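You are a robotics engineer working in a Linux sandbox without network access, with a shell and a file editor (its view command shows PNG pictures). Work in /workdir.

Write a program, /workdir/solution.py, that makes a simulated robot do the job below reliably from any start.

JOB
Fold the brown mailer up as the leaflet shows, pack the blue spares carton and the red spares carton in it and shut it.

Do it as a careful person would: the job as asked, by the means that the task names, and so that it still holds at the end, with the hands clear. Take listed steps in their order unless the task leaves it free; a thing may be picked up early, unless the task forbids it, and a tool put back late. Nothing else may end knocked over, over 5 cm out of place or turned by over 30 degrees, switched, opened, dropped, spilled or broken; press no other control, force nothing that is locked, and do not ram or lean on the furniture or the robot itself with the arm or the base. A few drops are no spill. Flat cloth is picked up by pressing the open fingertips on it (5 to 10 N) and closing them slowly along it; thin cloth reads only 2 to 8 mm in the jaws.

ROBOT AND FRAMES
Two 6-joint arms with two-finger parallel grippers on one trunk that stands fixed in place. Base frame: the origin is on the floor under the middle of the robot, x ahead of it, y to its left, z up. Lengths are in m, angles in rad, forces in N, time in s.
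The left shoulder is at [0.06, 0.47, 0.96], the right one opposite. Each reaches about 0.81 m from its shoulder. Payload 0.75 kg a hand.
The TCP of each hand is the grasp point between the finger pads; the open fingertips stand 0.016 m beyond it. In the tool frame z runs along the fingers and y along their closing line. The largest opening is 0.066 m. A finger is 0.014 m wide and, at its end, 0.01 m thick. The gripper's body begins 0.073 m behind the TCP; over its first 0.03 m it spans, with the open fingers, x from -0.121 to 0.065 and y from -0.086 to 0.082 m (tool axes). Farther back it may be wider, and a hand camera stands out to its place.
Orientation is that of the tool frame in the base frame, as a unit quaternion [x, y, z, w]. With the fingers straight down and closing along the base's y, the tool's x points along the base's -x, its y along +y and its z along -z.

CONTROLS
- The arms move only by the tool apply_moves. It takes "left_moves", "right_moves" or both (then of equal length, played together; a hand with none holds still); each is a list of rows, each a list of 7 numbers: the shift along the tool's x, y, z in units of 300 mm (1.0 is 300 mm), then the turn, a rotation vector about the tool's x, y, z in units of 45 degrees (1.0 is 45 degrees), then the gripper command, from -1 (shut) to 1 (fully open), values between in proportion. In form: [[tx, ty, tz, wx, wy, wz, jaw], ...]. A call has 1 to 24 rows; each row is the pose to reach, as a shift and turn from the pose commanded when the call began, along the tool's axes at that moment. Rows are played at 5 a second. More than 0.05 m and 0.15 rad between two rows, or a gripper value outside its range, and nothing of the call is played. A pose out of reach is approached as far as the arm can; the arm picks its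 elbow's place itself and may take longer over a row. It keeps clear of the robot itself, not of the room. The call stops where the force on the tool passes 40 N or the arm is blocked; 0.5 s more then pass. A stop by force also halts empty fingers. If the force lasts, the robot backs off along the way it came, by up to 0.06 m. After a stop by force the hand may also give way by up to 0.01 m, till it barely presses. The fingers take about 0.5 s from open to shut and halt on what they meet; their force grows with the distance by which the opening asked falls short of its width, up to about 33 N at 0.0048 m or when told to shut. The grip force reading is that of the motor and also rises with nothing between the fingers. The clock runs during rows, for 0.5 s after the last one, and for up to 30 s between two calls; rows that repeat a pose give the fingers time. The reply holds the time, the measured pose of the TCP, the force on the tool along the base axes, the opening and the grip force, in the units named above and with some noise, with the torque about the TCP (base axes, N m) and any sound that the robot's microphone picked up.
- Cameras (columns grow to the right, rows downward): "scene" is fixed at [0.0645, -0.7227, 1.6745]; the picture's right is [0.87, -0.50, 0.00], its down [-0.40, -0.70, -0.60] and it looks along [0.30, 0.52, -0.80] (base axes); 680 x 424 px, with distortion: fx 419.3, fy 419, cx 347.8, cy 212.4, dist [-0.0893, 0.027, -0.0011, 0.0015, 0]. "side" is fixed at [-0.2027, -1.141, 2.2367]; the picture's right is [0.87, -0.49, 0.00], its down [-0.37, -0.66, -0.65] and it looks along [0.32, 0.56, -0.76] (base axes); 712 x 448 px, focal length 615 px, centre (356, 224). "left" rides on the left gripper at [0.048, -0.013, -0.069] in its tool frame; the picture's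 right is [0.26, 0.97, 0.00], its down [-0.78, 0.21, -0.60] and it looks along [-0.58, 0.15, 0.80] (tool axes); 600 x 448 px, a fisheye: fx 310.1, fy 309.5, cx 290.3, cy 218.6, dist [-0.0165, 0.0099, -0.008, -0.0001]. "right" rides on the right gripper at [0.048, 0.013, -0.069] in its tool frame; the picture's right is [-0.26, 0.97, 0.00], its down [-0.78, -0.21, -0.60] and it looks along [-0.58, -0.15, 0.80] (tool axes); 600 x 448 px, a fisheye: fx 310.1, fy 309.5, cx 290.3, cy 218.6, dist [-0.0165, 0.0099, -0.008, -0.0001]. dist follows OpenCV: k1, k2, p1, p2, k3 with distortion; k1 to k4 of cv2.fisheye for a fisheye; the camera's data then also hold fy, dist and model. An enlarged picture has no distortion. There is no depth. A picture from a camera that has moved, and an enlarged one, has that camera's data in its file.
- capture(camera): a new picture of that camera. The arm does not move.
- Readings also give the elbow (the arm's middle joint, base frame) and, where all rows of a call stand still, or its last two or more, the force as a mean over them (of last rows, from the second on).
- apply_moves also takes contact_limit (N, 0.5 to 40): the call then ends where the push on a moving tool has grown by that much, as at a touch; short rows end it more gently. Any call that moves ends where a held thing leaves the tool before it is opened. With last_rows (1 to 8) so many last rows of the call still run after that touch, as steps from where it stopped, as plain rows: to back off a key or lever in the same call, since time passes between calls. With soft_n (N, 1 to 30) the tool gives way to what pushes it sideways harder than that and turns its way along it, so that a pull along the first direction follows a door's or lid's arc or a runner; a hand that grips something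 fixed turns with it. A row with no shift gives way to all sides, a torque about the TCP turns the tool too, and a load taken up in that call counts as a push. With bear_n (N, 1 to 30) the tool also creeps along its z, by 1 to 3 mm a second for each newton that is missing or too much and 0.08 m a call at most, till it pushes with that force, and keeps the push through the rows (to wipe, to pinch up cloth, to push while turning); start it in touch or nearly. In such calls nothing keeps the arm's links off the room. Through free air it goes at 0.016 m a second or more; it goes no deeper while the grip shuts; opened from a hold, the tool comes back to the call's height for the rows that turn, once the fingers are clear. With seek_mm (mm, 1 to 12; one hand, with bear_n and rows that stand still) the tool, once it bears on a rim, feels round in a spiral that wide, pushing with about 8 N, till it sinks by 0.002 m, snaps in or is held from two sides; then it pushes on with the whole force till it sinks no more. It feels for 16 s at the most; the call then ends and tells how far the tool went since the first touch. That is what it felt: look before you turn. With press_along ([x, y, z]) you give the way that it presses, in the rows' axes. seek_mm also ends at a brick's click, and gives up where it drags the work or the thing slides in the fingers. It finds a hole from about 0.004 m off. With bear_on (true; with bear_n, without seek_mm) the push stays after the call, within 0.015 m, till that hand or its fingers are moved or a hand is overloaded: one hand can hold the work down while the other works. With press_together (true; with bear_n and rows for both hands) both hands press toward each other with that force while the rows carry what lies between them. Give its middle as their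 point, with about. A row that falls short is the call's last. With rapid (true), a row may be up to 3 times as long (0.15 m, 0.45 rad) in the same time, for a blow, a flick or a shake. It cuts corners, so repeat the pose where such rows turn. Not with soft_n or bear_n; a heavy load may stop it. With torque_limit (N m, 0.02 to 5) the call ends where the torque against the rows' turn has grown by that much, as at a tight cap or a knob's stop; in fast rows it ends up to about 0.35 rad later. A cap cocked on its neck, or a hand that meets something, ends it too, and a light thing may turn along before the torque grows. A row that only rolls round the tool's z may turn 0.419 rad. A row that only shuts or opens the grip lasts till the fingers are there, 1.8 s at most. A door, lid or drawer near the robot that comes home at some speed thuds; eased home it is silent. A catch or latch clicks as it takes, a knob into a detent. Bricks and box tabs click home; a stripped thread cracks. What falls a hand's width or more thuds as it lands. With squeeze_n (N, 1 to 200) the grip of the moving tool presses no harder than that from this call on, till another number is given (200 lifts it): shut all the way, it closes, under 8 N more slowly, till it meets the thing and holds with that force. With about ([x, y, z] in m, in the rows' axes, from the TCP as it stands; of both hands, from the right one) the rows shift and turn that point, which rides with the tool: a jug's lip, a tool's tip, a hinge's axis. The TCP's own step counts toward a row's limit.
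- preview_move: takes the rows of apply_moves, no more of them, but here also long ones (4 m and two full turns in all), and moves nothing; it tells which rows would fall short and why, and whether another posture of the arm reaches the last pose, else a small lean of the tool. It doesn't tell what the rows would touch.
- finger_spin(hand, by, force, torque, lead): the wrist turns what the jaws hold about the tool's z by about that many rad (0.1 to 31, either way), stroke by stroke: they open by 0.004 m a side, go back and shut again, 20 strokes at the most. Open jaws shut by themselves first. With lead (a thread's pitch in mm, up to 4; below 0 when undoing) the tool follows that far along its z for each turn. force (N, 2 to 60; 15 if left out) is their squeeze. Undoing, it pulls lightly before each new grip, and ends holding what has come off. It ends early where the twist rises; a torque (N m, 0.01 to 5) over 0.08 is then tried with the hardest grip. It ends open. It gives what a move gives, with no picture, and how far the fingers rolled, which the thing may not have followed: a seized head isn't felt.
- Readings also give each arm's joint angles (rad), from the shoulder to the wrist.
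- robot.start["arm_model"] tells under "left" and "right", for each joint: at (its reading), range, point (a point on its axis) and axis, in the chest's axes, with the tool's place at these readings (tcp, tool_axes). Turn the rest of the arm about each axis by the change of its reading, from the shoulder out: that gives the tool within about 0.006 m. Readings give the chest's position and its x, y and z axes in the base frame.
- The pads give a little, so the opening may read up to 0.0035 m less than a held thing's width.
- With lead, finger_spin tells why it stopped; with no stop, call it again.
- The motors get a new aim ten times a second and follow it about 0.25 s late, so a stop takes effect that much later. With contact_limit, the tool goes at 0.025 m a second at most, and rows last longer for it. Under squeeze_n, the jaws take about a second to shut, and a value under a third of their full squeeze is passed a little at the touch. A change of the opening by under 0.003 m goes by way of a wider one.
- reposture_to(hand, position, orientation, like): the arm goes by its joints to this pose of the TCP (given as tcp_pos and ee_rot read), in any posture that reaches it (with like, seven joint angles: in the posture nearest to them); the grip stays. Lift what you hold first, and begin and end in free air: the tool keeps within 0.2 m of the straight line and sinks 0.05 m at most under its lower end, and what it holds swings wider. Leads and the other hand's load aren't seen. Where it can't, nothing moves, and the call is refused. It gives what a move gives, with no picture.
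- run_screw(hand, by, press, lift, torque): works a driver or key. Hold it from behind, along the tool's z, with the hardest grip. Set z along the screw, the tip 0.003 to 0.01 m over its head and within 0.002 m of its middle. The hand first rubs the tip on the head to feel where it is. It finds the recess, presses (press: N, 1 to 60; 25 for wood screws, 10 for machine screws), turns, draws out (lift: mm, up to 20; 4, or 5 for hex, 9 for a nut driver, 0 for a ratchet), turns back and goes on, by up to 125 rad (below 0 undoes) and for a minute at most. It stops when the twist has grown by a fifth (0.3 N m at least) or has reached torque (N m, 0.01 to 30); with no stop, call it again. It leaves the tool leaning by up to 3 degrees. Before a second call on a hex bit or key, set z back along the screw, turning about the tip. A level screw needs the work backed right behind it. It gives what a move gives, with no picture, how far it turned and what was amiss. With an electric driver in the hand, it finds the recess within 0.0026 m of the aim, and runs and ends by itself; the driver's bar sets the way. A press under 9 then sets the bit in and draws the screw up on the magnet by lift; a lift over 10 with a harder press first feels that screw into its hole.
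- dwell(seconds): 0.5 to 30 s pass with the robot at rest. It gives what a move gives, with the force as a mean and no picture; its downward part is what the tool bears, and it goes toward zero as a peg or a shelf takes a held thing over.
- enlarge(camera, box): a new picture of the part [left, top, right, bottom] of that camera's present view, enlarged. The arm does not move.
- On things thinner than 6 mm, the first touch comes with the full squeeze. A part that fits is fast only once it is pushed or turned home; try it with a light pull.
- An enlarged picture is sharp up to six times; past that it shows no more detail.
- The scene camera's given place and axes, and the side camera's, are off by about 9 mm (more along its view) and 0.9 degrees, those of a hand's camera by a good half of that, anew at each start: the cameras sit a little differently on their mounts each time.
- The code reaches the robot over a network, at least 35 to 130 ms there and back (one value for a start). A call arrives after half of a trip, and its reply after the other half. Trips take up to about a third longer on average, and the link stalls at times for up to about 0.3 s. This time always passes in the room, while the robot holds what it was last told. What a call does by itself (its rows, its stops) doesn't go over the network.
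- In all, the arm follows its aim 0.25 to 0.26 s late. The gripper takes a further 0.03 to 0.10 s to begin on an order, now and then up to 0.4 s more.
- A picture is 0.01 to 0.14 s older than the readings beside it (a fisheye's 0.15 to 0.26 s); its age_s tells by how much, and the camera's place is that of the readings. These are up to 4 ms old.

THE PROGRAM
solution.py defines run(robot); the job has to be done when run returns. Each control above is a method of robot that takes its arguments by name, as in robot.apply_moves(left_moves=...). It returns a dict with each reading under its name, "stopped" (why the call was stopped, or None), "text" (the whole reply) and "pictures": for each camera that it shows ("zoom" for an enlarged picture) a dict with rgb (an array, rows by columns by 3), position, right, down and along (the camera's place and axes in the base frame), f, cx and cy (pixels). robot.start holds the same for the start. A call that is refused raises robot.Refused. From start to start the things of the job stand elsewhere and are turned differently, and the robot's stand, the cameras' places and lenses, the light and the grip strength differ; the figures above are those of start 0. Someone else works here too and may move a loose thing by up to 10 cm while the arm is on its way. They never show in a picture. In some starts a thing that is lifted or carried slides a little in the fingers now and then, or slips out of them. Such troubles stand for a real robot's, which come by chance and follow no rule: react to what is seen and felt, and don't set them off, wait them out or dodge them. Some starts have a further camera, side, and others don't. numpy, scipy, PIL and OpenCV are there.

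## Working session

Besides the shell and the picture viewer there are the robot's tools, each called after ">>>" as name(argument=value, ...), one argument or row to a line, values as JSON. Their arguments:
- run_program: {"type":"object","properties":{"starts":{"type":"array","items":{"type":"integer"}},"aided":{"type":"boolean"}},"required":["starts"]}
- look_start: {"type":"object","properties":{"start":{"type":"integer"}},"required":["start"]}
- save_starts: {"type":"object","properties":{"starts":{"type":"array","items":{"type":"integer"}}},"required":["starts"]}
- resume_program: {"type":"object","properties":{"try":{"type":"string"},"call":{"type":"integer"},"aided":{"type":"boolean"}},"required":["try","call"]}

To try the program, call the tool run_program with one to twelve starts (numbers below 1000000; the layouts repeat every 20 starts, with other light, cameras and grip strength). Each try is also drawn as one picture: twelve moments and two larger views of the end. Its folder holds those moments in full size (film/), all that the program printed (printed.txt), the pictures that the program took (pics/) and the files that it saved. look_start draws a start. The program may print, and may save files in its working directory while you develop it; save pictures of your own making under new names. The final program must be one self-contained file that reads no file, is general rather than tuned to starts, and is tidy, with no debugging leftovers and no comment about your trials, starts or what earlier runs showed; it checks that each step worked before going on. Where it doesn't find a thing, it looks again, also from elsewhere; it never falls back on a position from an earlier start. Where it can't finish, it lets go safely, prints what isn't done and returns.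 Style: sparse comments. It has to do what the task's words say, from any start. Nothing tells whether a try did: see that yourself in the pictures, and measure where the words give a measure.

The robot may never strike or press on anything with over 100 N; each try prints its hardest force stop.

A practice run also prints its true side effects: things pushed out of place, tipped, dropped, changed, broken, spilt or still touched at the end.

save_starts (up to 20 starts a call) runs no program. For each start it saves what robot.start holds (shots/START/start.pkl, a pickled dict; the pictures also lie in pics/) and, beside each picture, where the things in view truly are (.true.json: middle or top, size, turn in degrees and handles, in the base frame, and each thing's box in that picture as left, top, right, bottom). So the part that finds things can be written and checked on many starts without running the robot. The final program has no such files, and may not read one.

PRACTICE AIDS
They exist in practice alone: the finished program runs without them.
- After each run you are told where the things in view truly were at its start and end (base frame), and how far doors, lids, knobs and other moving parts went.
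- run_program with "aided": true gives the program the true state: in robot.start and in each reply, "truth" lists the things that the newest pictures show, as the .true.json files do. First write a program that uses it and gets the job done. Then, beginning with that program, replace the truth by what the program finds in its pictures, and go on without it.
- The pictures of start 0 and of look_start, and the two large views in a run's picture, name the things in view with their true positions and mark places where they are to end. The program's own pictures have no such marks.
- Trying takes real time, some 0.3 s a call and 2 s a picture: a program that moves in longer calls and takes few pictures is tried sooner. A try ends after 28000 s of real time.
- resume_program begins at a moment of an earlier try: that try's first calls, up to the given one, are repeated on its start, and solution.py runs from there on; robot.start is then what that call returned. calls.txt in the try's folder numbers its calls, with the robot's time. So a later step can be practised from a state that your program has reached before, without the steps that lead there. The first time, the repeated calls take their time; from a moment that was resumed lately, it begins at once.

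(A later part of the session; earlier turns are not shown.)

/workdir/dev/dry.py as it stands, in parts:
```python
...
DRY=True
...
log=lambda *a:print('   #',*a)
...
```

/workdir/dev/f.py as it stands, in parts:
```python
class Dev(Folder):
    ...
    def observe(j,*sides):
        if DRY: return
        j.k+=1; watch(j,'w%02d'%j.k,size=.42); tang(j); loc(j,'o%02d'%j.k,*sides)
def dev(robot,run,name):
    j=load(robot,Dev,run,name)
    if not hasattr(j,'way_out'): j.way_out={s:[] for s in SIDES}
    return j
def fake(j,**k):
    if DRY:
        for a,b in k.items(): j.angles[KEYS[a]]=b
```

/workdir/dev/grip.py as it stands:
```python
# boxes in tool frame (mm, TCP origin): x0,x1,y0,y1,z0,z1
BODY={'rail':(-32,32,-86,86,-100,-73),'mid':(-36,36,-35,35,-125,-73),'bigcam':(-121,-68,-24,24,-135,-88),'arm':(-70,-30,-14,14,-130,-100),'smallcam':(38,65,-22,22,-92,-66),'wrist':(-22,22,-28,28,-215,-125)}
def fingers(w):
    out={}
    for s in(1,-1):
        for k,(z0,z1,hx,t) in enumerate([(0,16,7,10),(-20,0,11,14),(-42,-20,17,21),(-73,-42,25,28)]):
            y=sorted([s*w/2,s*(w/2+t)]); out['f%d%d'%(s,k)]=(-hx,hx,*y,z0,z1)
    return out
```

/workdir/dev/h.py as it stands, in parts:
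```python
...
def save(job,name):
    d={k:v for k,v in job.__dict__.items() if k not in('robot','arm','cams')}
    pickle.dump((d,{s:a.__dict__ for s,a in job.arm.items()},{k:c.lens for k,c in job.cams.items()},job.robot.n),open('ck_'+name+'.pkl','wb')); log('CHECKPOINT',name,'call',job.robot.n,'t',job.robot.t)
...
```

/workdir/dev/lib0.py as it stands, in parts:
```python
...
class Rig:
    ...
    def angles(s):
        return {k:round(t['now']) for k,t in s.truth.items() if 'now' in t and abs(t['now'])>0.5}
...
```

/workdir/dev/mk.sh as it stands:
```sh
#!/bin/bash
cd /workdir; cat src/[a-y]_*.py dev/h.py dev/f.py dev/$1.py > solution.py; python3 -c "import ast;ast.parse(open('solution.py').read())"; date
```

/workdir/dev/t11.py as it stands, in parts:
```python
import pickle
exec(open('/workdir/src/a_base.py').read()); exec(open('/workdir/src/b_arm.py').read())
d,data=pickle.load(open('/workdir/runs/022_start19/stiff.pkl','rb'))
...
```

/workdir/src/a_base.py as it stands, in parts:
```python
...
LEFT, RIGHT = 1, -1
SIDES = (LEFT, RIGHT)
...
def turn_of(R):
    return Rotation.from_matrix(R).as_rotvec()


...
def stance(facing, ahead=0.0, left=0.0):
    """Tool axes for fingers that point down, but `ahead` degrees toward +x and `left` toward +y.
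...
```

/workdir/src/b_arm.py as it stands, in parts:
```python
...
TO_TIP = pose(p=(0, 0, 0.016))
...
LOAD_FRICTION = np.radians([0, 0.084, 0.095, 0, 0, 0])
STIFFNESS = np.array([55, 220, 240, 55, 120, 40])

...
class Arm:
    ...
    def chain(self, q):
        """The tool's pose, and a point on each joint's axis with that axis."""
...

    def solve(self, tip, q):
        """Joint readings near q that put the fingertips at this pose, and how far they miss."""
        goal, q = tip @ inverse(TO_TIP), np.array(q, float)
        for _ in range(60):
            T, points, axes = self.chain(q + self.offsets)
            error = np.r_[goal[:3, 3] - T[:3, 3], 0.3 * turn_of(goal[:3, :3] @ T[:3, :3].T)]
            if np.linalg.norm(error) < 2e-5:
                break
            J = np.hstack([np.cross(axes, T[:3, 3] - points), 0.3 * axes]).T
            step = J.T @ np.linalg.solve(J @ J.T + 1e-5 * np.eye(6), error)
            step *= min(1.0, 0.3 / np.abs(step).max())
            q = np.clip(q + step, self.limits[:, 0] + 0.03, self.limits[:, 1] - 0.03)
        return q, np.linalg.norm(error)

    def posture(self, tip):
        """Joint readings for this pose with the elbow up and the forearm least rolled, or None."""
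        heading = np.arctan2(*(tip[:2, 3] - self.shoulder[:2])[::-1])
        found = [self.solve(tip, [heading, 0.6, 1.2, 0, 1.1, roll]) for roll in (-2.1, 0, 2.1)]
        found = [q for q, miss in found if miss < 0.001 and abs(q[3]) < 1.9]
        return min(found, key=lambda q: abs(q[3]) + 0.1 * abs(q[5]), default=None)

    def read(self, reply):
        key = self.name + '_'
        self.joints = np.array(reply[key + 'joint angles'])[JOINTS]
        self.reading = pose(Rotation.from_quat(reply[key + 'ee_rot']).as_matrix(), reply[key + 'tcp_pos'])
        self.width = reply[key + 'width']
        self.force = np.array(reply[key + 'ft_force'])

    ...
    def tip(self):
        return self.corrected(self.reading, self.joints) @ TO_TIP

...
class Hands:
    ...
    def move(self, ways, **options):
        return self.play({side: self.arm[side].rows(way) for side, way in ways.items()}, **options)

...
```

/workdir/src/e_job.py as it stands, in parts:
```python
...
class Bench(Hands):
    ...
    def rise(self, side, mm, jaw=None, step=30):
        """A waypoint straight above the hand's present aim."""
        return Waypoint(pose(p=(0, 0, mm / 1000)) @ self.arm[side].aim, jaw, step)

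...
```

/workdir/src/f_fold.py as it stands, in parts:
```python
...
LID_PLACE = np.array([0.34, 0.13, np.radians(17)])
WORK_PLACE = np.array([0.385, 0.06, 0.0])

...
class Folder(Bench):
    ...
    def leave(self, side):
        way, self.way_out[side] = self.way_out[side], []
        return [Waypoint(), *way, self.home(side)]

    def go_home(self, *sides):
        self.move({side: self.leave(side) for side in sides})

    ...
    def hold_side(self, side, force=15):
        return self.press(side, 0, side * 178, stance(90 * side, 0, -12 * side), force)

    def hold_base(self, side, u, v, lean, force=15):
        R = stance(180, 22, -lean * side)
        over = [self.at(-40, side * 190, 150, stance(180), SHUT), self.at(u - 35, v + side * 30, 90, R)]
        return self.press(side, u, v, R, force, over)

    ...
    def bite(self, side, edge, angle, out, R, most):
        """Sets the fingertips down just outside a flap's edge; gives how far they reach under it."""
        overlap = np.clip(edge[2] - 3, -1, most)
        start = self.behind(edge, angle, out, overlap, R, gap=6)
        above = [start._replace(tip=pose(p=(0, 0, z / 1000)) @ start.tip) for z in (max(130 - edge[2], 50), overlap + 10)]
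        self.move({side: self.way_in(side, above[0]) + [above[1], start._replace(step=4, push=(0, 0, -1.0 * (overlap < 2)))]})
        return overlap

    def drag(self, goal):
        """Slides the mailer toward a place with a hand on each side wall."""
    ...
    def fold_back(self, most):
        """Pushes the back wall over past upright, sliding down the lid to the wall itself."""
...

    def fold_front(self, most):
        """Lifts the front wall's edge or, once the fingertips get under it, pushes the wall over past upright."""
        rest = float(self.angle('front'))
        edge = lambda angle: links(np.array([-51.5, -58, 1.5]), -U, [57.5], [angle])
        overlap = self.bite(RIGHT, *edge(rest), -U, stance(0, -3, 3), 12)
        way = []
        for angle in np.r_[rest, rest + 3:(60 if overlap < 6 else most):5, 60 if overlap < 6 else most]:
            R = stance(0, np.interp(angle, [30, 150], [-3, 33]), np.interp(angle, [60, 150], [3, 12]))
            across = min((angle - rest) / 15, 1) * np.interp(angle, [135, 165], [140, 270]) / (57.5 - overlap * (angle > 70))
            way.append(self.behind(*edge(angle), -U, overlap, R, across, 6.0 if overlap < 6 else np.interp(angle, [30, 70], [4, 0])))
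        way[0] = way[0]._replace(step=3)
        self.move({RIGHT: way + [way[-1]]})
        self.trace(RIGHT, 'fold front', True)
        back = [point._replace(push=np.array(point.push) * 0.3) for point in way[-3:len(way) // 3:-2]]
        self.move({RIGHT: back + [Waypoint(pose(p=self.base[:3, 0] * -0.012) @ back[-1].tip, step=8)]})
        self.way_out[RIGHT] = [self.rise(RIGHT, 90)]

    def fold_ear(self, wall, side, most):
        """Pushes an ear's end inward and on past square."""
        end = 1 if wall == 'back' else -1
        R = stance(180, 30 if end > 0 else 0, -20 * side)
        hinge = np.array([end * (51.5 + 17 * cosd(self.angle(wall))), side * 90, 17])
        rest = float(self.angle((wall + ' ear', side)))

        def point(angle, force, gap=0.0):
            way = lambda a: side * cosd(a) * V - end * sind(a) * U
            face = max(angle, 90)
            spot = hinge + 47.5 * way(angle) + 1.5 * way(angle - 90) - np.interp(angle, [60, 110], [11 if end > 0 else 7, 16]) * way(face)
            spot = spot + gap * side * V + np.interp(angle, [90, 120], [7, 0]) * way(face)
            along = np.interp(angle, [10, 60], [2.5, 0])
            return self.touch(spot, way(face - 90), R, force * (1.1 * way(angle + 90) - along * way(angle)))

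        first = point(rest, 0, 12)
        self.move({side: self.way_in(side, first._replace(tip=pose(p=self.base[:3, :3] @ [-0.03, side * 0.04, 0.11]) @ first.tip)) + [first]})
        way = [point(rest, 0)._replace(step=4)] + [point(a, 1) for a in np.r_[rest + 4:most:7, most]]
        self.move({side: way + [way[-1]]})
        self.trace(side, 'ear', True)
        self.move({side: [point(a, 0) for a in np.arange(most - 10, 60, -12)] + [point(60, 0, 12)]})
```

```bash
cd /workdir; python3 - <<'EOF'
p='/workdir/src/b_arm.py'; s=open(p).read()
a=s.index('    def solve(self'); b=s.index('    def posture')
s=s[:a]+'''    def solve(self, tip, q):
        """Joint readings near q that put the fingertips at this pose, and how far they miss.

        The tool leans a little off rather than the elbow straightening or the forearm rolling far.
        """
        q = np.array(q, float)
        for _ in range(60):
            T, points, axes = self.chain(q + self.offsets)
            T = T @ TO_TIP
            error = np.r_[tip[:3, 3] - T[:3, 3], 0.04 * turn_of(tip[:3, :3] @ T[:3, :3].T)]
            ease = np.diag([0, 0, 0.05 * (q[2] < STRAIGHTEST), 0.003, 0, 0])
            J = np.vstack([np.hstack([np.cross(axes, T[:3, 3] - points), 0.04 * axes]).T, ease])
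            step = np.linalg.solve(J.T @ J + 2e-6 * np.eye(6), J.T @ np.r_[error, ease @ ([0, 0, STRAIGHTEST, 0, 0, 0] - q)])
            step *= min(1.0, 0.3 / (np.abs(step).max() + 1e-12))
            q = np.clip(q + step, self.limits[:, 0] + 0.03, self.limits[:, 1] - 0.03)
            if np.abs(step).max() < 1e-4:
                break
        return q, np.linalg.norm(error * np.repeat([1, 0.3], 3))

'''+s[b:]
s=s.replace("STIFFNESS = np","STRAIGHTEST = 0.55\nSTIFFNESS = np").replace("miss < 0.001 and","miss < 0.002 and")
open(p,'w').write(s)
p='/workdir/src/f_fold.py'; s=open(p).read()
s=s.replace("WORK_PLACE = np.array([0.385, 0.06, 0.0])","WORK_PLACE = np.array([0.39, 0.06, 0.0])")
s=s.replace("np.array([-51.5, -58, 1.5])","np.array([-51.5, 58, 1.5])").replace("self.bite(RIGHT, *edge(rest), -U, stance(0, -3, 3), 12)","self.bite(LEFT, *edge(rest), -U, stance(0, -3, -3), 12)")
s=s.replace("np.interp(angle, [30, 150], [-3, 33]), np.interp(angle, [60, 150], [3, 12]))","np.interp(angle, [30, 150], [-3, 32]), np.interp(angle, [60, 150], [-3, -5]))")
a=s.index('def fold_front'); b=s.index('def fold_ear')
s=s[:a]+s[a:b].replace('RIGHT','LEFT')+s[b:]
s=s.replace("R = stance(180, 30 if end > 0 else 0, -20 * side)","R = stance(180, 29, -9 * side) if end > 0 else stance(180, 0, -15 * side)")
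open(p,'w').write(s)
EOF
cat > dev/x2.py <<'EOF'
def run(robot):
    j=dev(robot,'024','lift')
    j.way_out[RIGHT]=[j.rise(RIGHT,10,step=5),j.rise(RIGHT,130)]
    j.move({RIGHT:j.leave(RIGHT)[:-1]+j.hold_side(RIGHT),LEFT:j.leave(LEFT)}); j.observe(LEFT)
    j.fold_back(162); j.go_home(LEFT,RIGHT); fake(j,B=87); j.observe(*SIDES); save(j,'back')
    j.drag(WORK_PLACE); j.observe(*SIDES); log(j.place*[1000,1000,57.3])
    j.move({RIGHT:j.hold_base(RIGHT,25,-58,28)}); j.observe(LEFT); save(j,'held')
    for k in range(2):
        j.fold_front(162); j.go_home(LEFT); fake(j,F=(23,87)[k]); j.observe(LEFT)
    j.go_home(RIGHT); j.observe(*SIDES); save(j,'front')
    if DRY:
      for side in SIDES:
        j.move({-side:j.hold_side(-side)})
        for w in ('back','front'):
            log(w,side); j.fold_ear(w,side,145); j.angles[(w+' ear',side)]=80; j.go_home(side)
        j.go_home(-side)
EOF
dev/mk.sh x2; python3 dev/dry.py 2>&1 | cut -c1-150 | tail -38
```

```text
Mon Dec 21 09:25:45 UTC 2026
37 hh148 | l ->[0,178,5] q3>125 q4 0..28 q5>19 q6 -40..122 body(26,smallcam,l.wing) fing(1,f-10,l.inner) z83 x0.20 | r ->[0,-178,5] q3>63 q4 0..13 q5>
11 hh262 | l ->[74,85,5] q3>113 q4 18..28 q5>19 q6 99..102 body(-27,mid,l.wing) fing(-14,f13,l.wing) z82 x0.20 | r ->[-22,-258,5] q3>74 q4 13..14 q5>3
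37 hh153 | l ->[-20,200,175] q3>105 q4 0..18 q5>35 q6 -60..108 body(25,smallcam,l.wing) fing(1,f-10,l.inner) z82 x0.30 | r ->[-20,-200,175] q3>85 q4 0
   # [3.90000000e+02 6.00000000e+01 3.18078897e-15]
30 hh150 | r ->[25,-58,11] q3>85 q4 -5..0 q5>9 q6 -128..-47 body(-6,smallcam,r.wing) fing(1,f10,base) z32 x0.23
21 hh31 | l ->[-122,57,1] q3>102 q4 0..6 q5>42 q6 -52..50 body(32,bigcam,tuck) fing(4,f-10,front) z84 x0.21
18 hh18 | l ->[-88,57,51] q3>105 q4 -4..6 q5>42 q6 47..56 body(23,bigcam,tuck) fing(-2,f-10,front) z84 x0.21
 7 hh19 | l ->[-124,57,24] q3>105 q4 -3..5 q5>45 q6 47..55 body(25,bigcam,tuck) fing(20,f10,front) z106 x0.21
18 hh33 | l ->[-20,200,175] q3>103 q4 0..5 q5>45 q6 -60..50 body(22,bigcam,tuck) fing(21,f10,front) z106 x0.21
23 hh31 | l ->[-122,57,12] q3>102 q4 0..6 q5>44 q6 -52..50 body(23,bigcam,tuck) fing(4,f11,front) z94 x0.21
32 hh-2 | l ->[-3,54,21] q3>105 q4 -55..6 q5>30 q6 47..101 body(-2,bigcam,tuck) fing(-3,f-10,front) z55 x0.21
11 hh-2 | l ->[-87,57,44] q3>107 q4 -55..-11 q5>31 q6 61..100 body(1,bigcam,tuck) fing(17,f10,base) z58 x0.22
18 hh22 | l ->[-20,200,175] q3>104 q4 -11..0 q5>40 q6 -60..63 body(29,bigcam,tuck) fing(19,f10,front) z111 x0.22
28 hh150 | r ->[-20,-200,175] q3>85 q4 -5..0 q5>9 q6 -128..-41 body(-6,smallcam,r.wing) fing(1,f10,base) z32 x0.23
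38 hh155 | r ->[0,-178,5] q3>85 q4 0..14 q5>39 q6 -34..130 body(26,smallcam,r.wing) fing(1,f-10,r.inner) z82 x0.30
   # back 1
20 hh217 | l ->[60,158,16] q3>106 q4 -50..-1 q5>13 q6 -129..-64 body(2,rail,l.wing) fing(8,f11,l.back ear) z50 x0.27
27 hh132 | l ->[27,74,12] q3>108 q4 -59..-49 q5>13 q6 -99..-82 body(-1,mid,l.wing) fing(-3,f11,l.back ear) z43 x0.22
 8 hh136 | l ->[18,136,16] q3>109 q4 -61..-52 q5>16 q6 -86..-82 body(6,smallcam,l.wing) fing(5,f-10,base) z43 x0.22
22 hh194 | l ->[-20,200,175] q3>105 q4 -61..0 q5>16 q6 -129..-60 body(10,smallcam,l.wing) fing(9,f-10,l.outer) z50 x0.23
   # front 1
20 hh230 | l ->[-54,158,15] q3>107 q4 1..26 q5>29 q6 -171..-66 body(47,smallcam,l.wing) fing(9,f-10,l.inner) z79 x0.22
27 hh147 | l ->[-26,74,15] q3>104 q4 19..25 q5>30 q6 -170..-156 body(-7,smallcam,l.wing) fing(-3,f11,l.front ear) z78 x0.22
 8 hh150 | l ->[-12,136,15] q3>104 q4 19..22 q5>35 q6 -167..-157 body(-7,smallcam,l.wing) fing(3,f-11,l.back ear) z78 x0.25
22 hh208 | l ->[-20,200,175] q3>105 q4 0..22 q5>35 q6 -167..-60 body(4,smallcam,l.wing) fing(9,f-10,l.outer) z78 x0.26
36 hh155 | r ->[-20,-200,175] q3>85 q4 0..14 q5>39 q6 -41..130 body(26,smallcam,r.wing) fing(1,f-10,r.inner) z82 x0.30
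38 hh155 | l ->[0,178,5] q3>105 q4 0..18 q5>35 q6 -53..108 body(25,smallcam,l.wing) fing(1,f-10,l.inner) z82 x0.30
   # back -1
20 hh217 | r ->[60,-158,16] q3>86 q4 -39..-1 q5>23 q6 -106..-45 body(5,rail,r.wing) fing(8,f-11,r.back ear) z46 x0.26
27 hh133 | r ->[27,-74,12] q3>81 q4 -41..-35 q5>24 q6 -95..-86 body(0,smallcam,r.wing) fing(-3,f-11,r.back ear) z41 x0.22
 8 hh137 | r ->[18,-136,16] q3>83 q4 -43..-36 q5>26 q6 -90..-85 body(7,smallcam,r.wing) fing(5,f10,base) z41 x0.22
22 hh195 | r ->[-20,-200,175] q3>85 q4 -43..0 q5>26 q6 -106..-41 body(13,smallcam,r.wing) fing(9,f10,r.outer) z46 x0.23
   # front -1
19 hh230 | r ->[-54,-158,15] q3>87 q4 1..17 q5>33 q6 -142..-48 body(47,smallcam,r.wing) fing(9,f10,r.inner) z78 x0.21
27 hh147 | r ->[-26,-74,15] q3>79 q4 13..17 q5>33 q6 -142..-133 body(-7,smallcam,r.wing) fing(-2,f-10,r.front ear) z78 x0.21
 8 hh150 | r ->[-12,-136,15] q3>79 q4 13..16 q5>39 q6 -142..-133 body(-7,smallcam,r.wing) fing(3,f-11,r.back ear) z78 x0.25
21 hh208 | r ->[-20,-200,175] q3>85 q4 0..16 q5>39 q6 -142..-41 body(4,smallcam,r.wing) fing(9,f10,r.outer) z78 x0.26
36 hh155 | l ->[-20,200,175] q3>105 q4 0..18 q5>35 q6 -60..108 body(25,smallcam,l.wing) fing(1,f-10,l.inner) z82 x0.30
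```

```bash
cd /workdir && wc -l src/*.py dev/*.py && cat src/a_base.py src/b_arm.py
```

```text
   89 src/a_base.py
  195 src/b_arm.py
  106 src/c_model.py
  141 src/d_sight.py
  135 src/e_job.py
  178 src/f_fold.py
   57 dev/dry.py
   14 dev/e1.py
   14 dev/e2.py
   15 dev/e3.py
   32 dev/e4.py
   15 dev/f.py
   20 dev/geom.py
    8 dev/grip.py
   85 dev/h.py
  107 dev/lib0.py
   45 dev/lib1.py
   48 dev/lib2.py
   11 dev/m.py
   20 dev/mont.py
   15 dev/rect.py
   15 dev/t1.py
   17 dev/t10.py
   34 dev/t11.py
   21 dev/t12.py
   14 dev/t2.py
   30 dev/t3.py
   15 dev/t4.py
    9 dev/t5.py
   12 dev/t6.py
   16 dev/t7.py
   11 dev/t8.py
   19 dev/t9.py
   11 dev/x1.py
   16 dev/x2.py
   22 dev/x3.py
   14 dev/x4.py
 1626 total
"""Fold the mailer as its leaflet shows, pack the two spares cartons and shut it.

Places on the mailer are (u, v, z) in mm: u from the middle of its base toward the lid,
v to the left, z up from the table. Angles of creases are in degrees, 0 when flat.
"""
from collections import namedtuple

import cv2
import numpy as np
from scipy.ndimage import map_coordinates
from scipy.optimize import least_squares
from scipy.spatial.transform import Rotation

LEFT, RIGHT = 1, -1
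SIDES = (LEFT, RIGHT)
NAME = {LEFT: 'left', RIGHT: 'right'}
OPEN, SHUT = 1.0, -1.0


class Failed(Exception):
    """A step that could not be done."""


# ---------------------------------------------------------------- geometry

def unit(v):
    v = np.asarray(v, float)
    return v / np.linalg.norm(v, axis=-1, keepdims=True)


def turn(vector):
    return cv2.Rodrigues(np.asarray(vector, float))[0]


def turn_of(R):
    return Rotation.from_matrix(R).as_rotvec()


def pose(R=None, p=(0, 0, 0)):
    T = np.eye(4)
    if R is not None:
        T[:3, :3] = R
    T[:3, 3] = p
    return T


def inverse(T):
    return pose(T[:3, :3].T, -T[:3, :3].T @ T[:3, 3])


def carry(T, points):
    return np.asarray(points, float) @ T[:3, :3].T + T[:3, 3]


def nudge(six):
    return pose(turn(six[3:]), six[:3])


def between(A, B):
    """The shift and turn from pose A to pose B, in A's axes."""
    D = inverse(A) @ B
    return np.r_[D[:3, 3], turn_of(D[:3, :3])]


def flat_pose(x, y, yaw, z):
    return pose(turn([0, 0, yaw]), [x, y, z])


def wrap(angle):
    return (angle + np.pi) % (2 * np.pi) - np.pi


def sind(degrees):
    return np.sin(np.radians(degrees))


def cosd(degrees):
    return np.cos(np.radians(degrees))


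def stance(facing, ahead=0.0, left=0.0):
    """Tool axes for fingers that point down, but `ahead` degrees toward +x and `left` toward +y.

    The hand's camera looks toward the compass angle `facing`; the jaws close across that.
    """
    upright = turn([0, 0, np.radians(facing)]) @ np.diag([-1.0, 1.0, -1.0])
    return turn(np.radians([left, -ahead, 0])) @ upright


# ---------------------------------------------------------------- the arms

JOINTS = [0, 1, 3, 4, 5, 6]
TO_TIP = pose(p=(0, 0, 0.016))
# A joint at rest lies off its command by a sag and by friction, both growing with the weight it bears.
SAG = np.radians([0, 0.149, 0.147, 0.77, 0.3, 0])
FRICTION = np.radians([0.27, 0.12, 0.10, 0.21, 0.12, 0.38])
LOAD_FRICTION = np.radians([0, 0.084, 0.095, 0, 0, 0])
STRAIGHTEST = 0.55
STIFFNESS = np.array([55, 220, 240, 55, 120, 40])

# Where the fingertips are to go, the jaw command (None keeps it), mm a row, and the force to exert there.
# With no step the arm goes by its joints.
Waypoint = namedtuple('Waypoint', 'tip jaw step push', defaults=(None, None, 30, (0, 0, 0)))


class Arm:
    """One arm: its kinematics, what has been learnt of its errors, and what it was last told."""

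    def __init__(self, start, side):
        self.side, self.name = side, NAME[side]
        model = start['arm_model'][self.name]
        chest = np.array(start['chest position'])
        self.at = np.array(model['at'])[JOINTS]
        self.limits = np.array(model['range'])[JOINTS]
        self.points = np.array(model['point'])[JOINTS] + chest
        self.axes = unit(np.array(model['axis'])[JOINTS])
        axes = Rotation.from_matrix(np.array(model['tool_axes']).T).as_matrix()
        self.tool = pose(axes, np.array(model['tcp']) + chest)
        self.shoulder = self.points[1]
        self.offsets = np.zeros(6)
        self.mount = np.zeros(6)
        self.read(start)
        self.jaw = float(np.clip(self.width / 0.033 - 1, -1, 1))
        self.rebase()

    def chain(self, q):
        """The tool's pose, and a point on each joint's axis with that axis."""
        R, t, points, axes = np.eye(3), np.zeros(3), [], []
        for point, axis, angle in zip(self.points, self.axes, q - self.at):
            points.append(R @ point + t)
            axes.append(R @ axis)
            Q = turn(axis * angle)
            t, R = t + R @ (point - Q @ point), R @ Q
        return pose(R, t) @ self.tool, np.array(points), np.array(axes)

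    def forward(self, q):
        return self.chain(q)[0]

    def load(self, q):
        """The torque that the arm's own weight puts on each joint."""
        T, points, axes = self.chain(q)
        masses = [(2, (points[1] + points[2]) / 2, 0.8), (3, (points[2] + points[4]) / 2, 0.85),
                  (6, carry(T, [-0.01, 0, -0.11]), 0.9)]
        return sum(-9.8 * mass * np.cross(axes, middle - points)[:, 2] * (np.arange(6) < count)
                   for count, middle, mass in masses)

    def solve(self, tip, q):
        """Joint readings near q that put the fingertips at this pose, and how far they miss.

        The tool leans a little off rather than the elbow straightening or the forearm rolling far.
        """
        q = np.array(q, float)
        for _ in range(60):
            T, points, axes = self.chain(q + self.offsets)
            T = T @ TO_TIP
            error = np.r_[tip[:3, 3] - T[:3, 3], 0.04 * turn_of(tip[:3, :3] @ T[:3, :3].T)]
            ease = np.diag([0, 0, 0.05 * (q[2] < STRAIGHTEST), 0.003, 0, 0])
            J = np.vstack([np.hstack([np.cross(axes, T[:3, 3] - points), 0.04 * axes]).T, ease])
            step = np.linalg.solve(J.T @ J + 2e-6 * np.eye(6), J.T @ np.r_[error, ease @ ([0, 0, STRAIGHTEST, 0, 0, 0] - q)])
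            step *= min(1.0, 0.3 / (np.abs(step).max() + 1e-12))
            q = np.clip(q + step, self.limits[:, 0] + 0.03, self.limits[:, 1] - 0.03)
            if np.abs(step).max() < 1e-4:
                break
        return q, np.linalg.norm(error * np.repeat([1, 0.3], 3))

    def posture(self, tip):
        """Joint readings for this pose with the elbow up and the forearm least rolled, or None."""
        heading = np.arctan2(*(tip[:2, 3] - self.shoulder[:2])[::-1])
        found = [self.solve(tip, [heading, 0.6, 1.2, 0, 1.1, roll]) for roll in (-2.1, 0, 2.1)]
        found = [q for q, miss in found if miss < 0.002 and abs(q[3]) < 1.9]
        return min(found, key=lambda q: abs(q[3]) + 0.1 * abs(q[5]), default=None)

    def read(self, reply):
        key = self.name + '_'
        self.joints = np.array(reply[key + 'joint angles'])[JOINTS]
        self.reading = pose(Rotation.from_quat(reply[key + 'ee_rot']).as_matrix(), reply[key + 'tcp_pos'])
        self.width = reply[key + 'width']
        self.force = np.array(reply[key + 'ft_force'])

    def corrected(self, reading, joints):
        return self.forward(joints + self.offsets) @ inverse(self.forward(joints)) @ reading

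    @property
    def tip(self):
        return self.corrected(self.reading, self.joints) @ TO_TIP

    def rebase(self):
        self.sent, self.aim, self.q = self.reading, self.tip, self.joints
        self.lead, self.push = np.zeros(6), np.zeros(3)

    def command(self, q):
        """The pose to ask for, so that the soft joints come to rest at q while exerting self.push."""
        T, points, axes = self.chain(q)
        load = self.load(q)
        effort = np.cross(axes, (T @ TO_TIP)[:3, 3] - points) @ self.push
        friction = FRICTION + LOAD_FRICTION * np.abs(load)
        self.lead = np.clip(self.lead + 4 * (q - self.q) / friction, -1, 1)
        self.q = q
        return self.forward(q - SAG * load + friction * self.lead + effort / STIFFNESS)

    def swing(self, tip):
        start, goal = self.q, self.posture(tip)
        if goal is None:
            self.rebase()
            raise Failed('a pose is out of reach of the %s arm' % self.name)
        path = [self.forward(q) for q in np.linspace(start, goal, 7)]
        longest = max(max(np.linalg.norm(between(A, B).reshape(2, 3), axis=1) / [0.036, 0.12])
                      for A, B in zip(path, path[1:]))
        self.aim, self.push = tip, np.zeros(3)
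        return [(self.command(q), self.jaw) for q in np.linspace(start, goal, int(6 * longest) + 2)[1:]]

    def rows(self, way):
        """Cuts a list of waypoints into rows of (command, jaw)."""
        rows = []
        for goal, jaw, step, push in way:
            self.jaw = self.jaw if jaw is None else jaw
            if step is None:
                rows += self.swing(goal)
                continue
            start, six = self.aim, between(self.aim, self.aim if goal is None else goal)
            pushed, more = self.push, np.array(push) - self.push
            count = int(np.ceil(max(np.linalg.norm(six[:3]) * 1000 / step, np.linalg.norm(six[3:]) / 0.11,
                                    np.linalg.norm(more * [1, 1, 0.4]) / 2, 1) - 1e-6))
            for k in range(1, count + 1):
                self.aim, self.push = start @ nudge(six * k / count), pushed + more * k / count
                q, miss = self.solve(self.aim, self.q)
                if miss > 0.002:
                    self.rebase()
                    raise Failed('a pose is out of reach of the %s arm' % self.name)
                rows.append((self.command(q), self.jaw))
        return rows


class Hands:
    """Moves the two arms by the true places of their fingertips."""

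    def __init__(self, robot):
        self.robot = robot
        self.arm = {side: Arm(robot.start, side) for side in SIDES}
        self.clicks = 0

    def take(self, reply):
        self.reply = reply
        for arm in self.arm.values():
            arm.read(reply)

    def play(self, rows, **options):
        """Plays rows for one or both arms; False if the call was cut short."""
        length = max(len(r) for r in rows.values())
        for first in range(0, length, 24):
            moves, last = {}, {}
            for side, path in rows.items():
                arm = self.arm[side]
                part = [path[min(k, len(path) - 1)] for k in range(first, min(length, first + 24))]
                moves[arm.name + '_moves'] = [
                    [*(between(arm.sent, T) / np.repeat([0.3, np.pi / 4], 3)).tolist(), float(jaw)] for T, jaw in part]
                last[side] = part[-1][0]
            self.take(self.robot.apply_moves(**moves, **options))
            if self.reply['stopped'] or any('out of reach' in key for key in self.reply):
                for side in rows:
                    self.arm[side].rebase()
                return False
            for side in rows:
                self.arm[side].sent = last[side]
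        return True

    def move(self, ways, **options):
        return self.play({side: self.arm[side].rows(way) for side, way in ways.items()}, **options)

    def jump(self, side, tip, like=None):
        """Goes through free air by the joints, which also settles what pose the arm was last told."""
        arm = self.arm[side]
        q, miss = arm.solve(tip, arm.q if like is None else like)
        if miss > 0.002:
            raise Failed('a pose is out of reach of the %s arm' % arm.name)
        arm.push = np.zeros(3)
        T = arm.command(q)
        self.take(self.robot.reposture_to(hand=arm.name, position=T[:3, 3].tolist(),
                                          orientation=Rotation.from_matrix(T[:3, :3]).as_quat().tolist(),
                                          like=np.insert(q, 2, 0).tolist()))
        arm.sent, arm.aim = T, tip
        if self.reply['stopped']:
            arm.rebase()
            raise Failed('the %s arm was stopped on its way' % arm.name)
```

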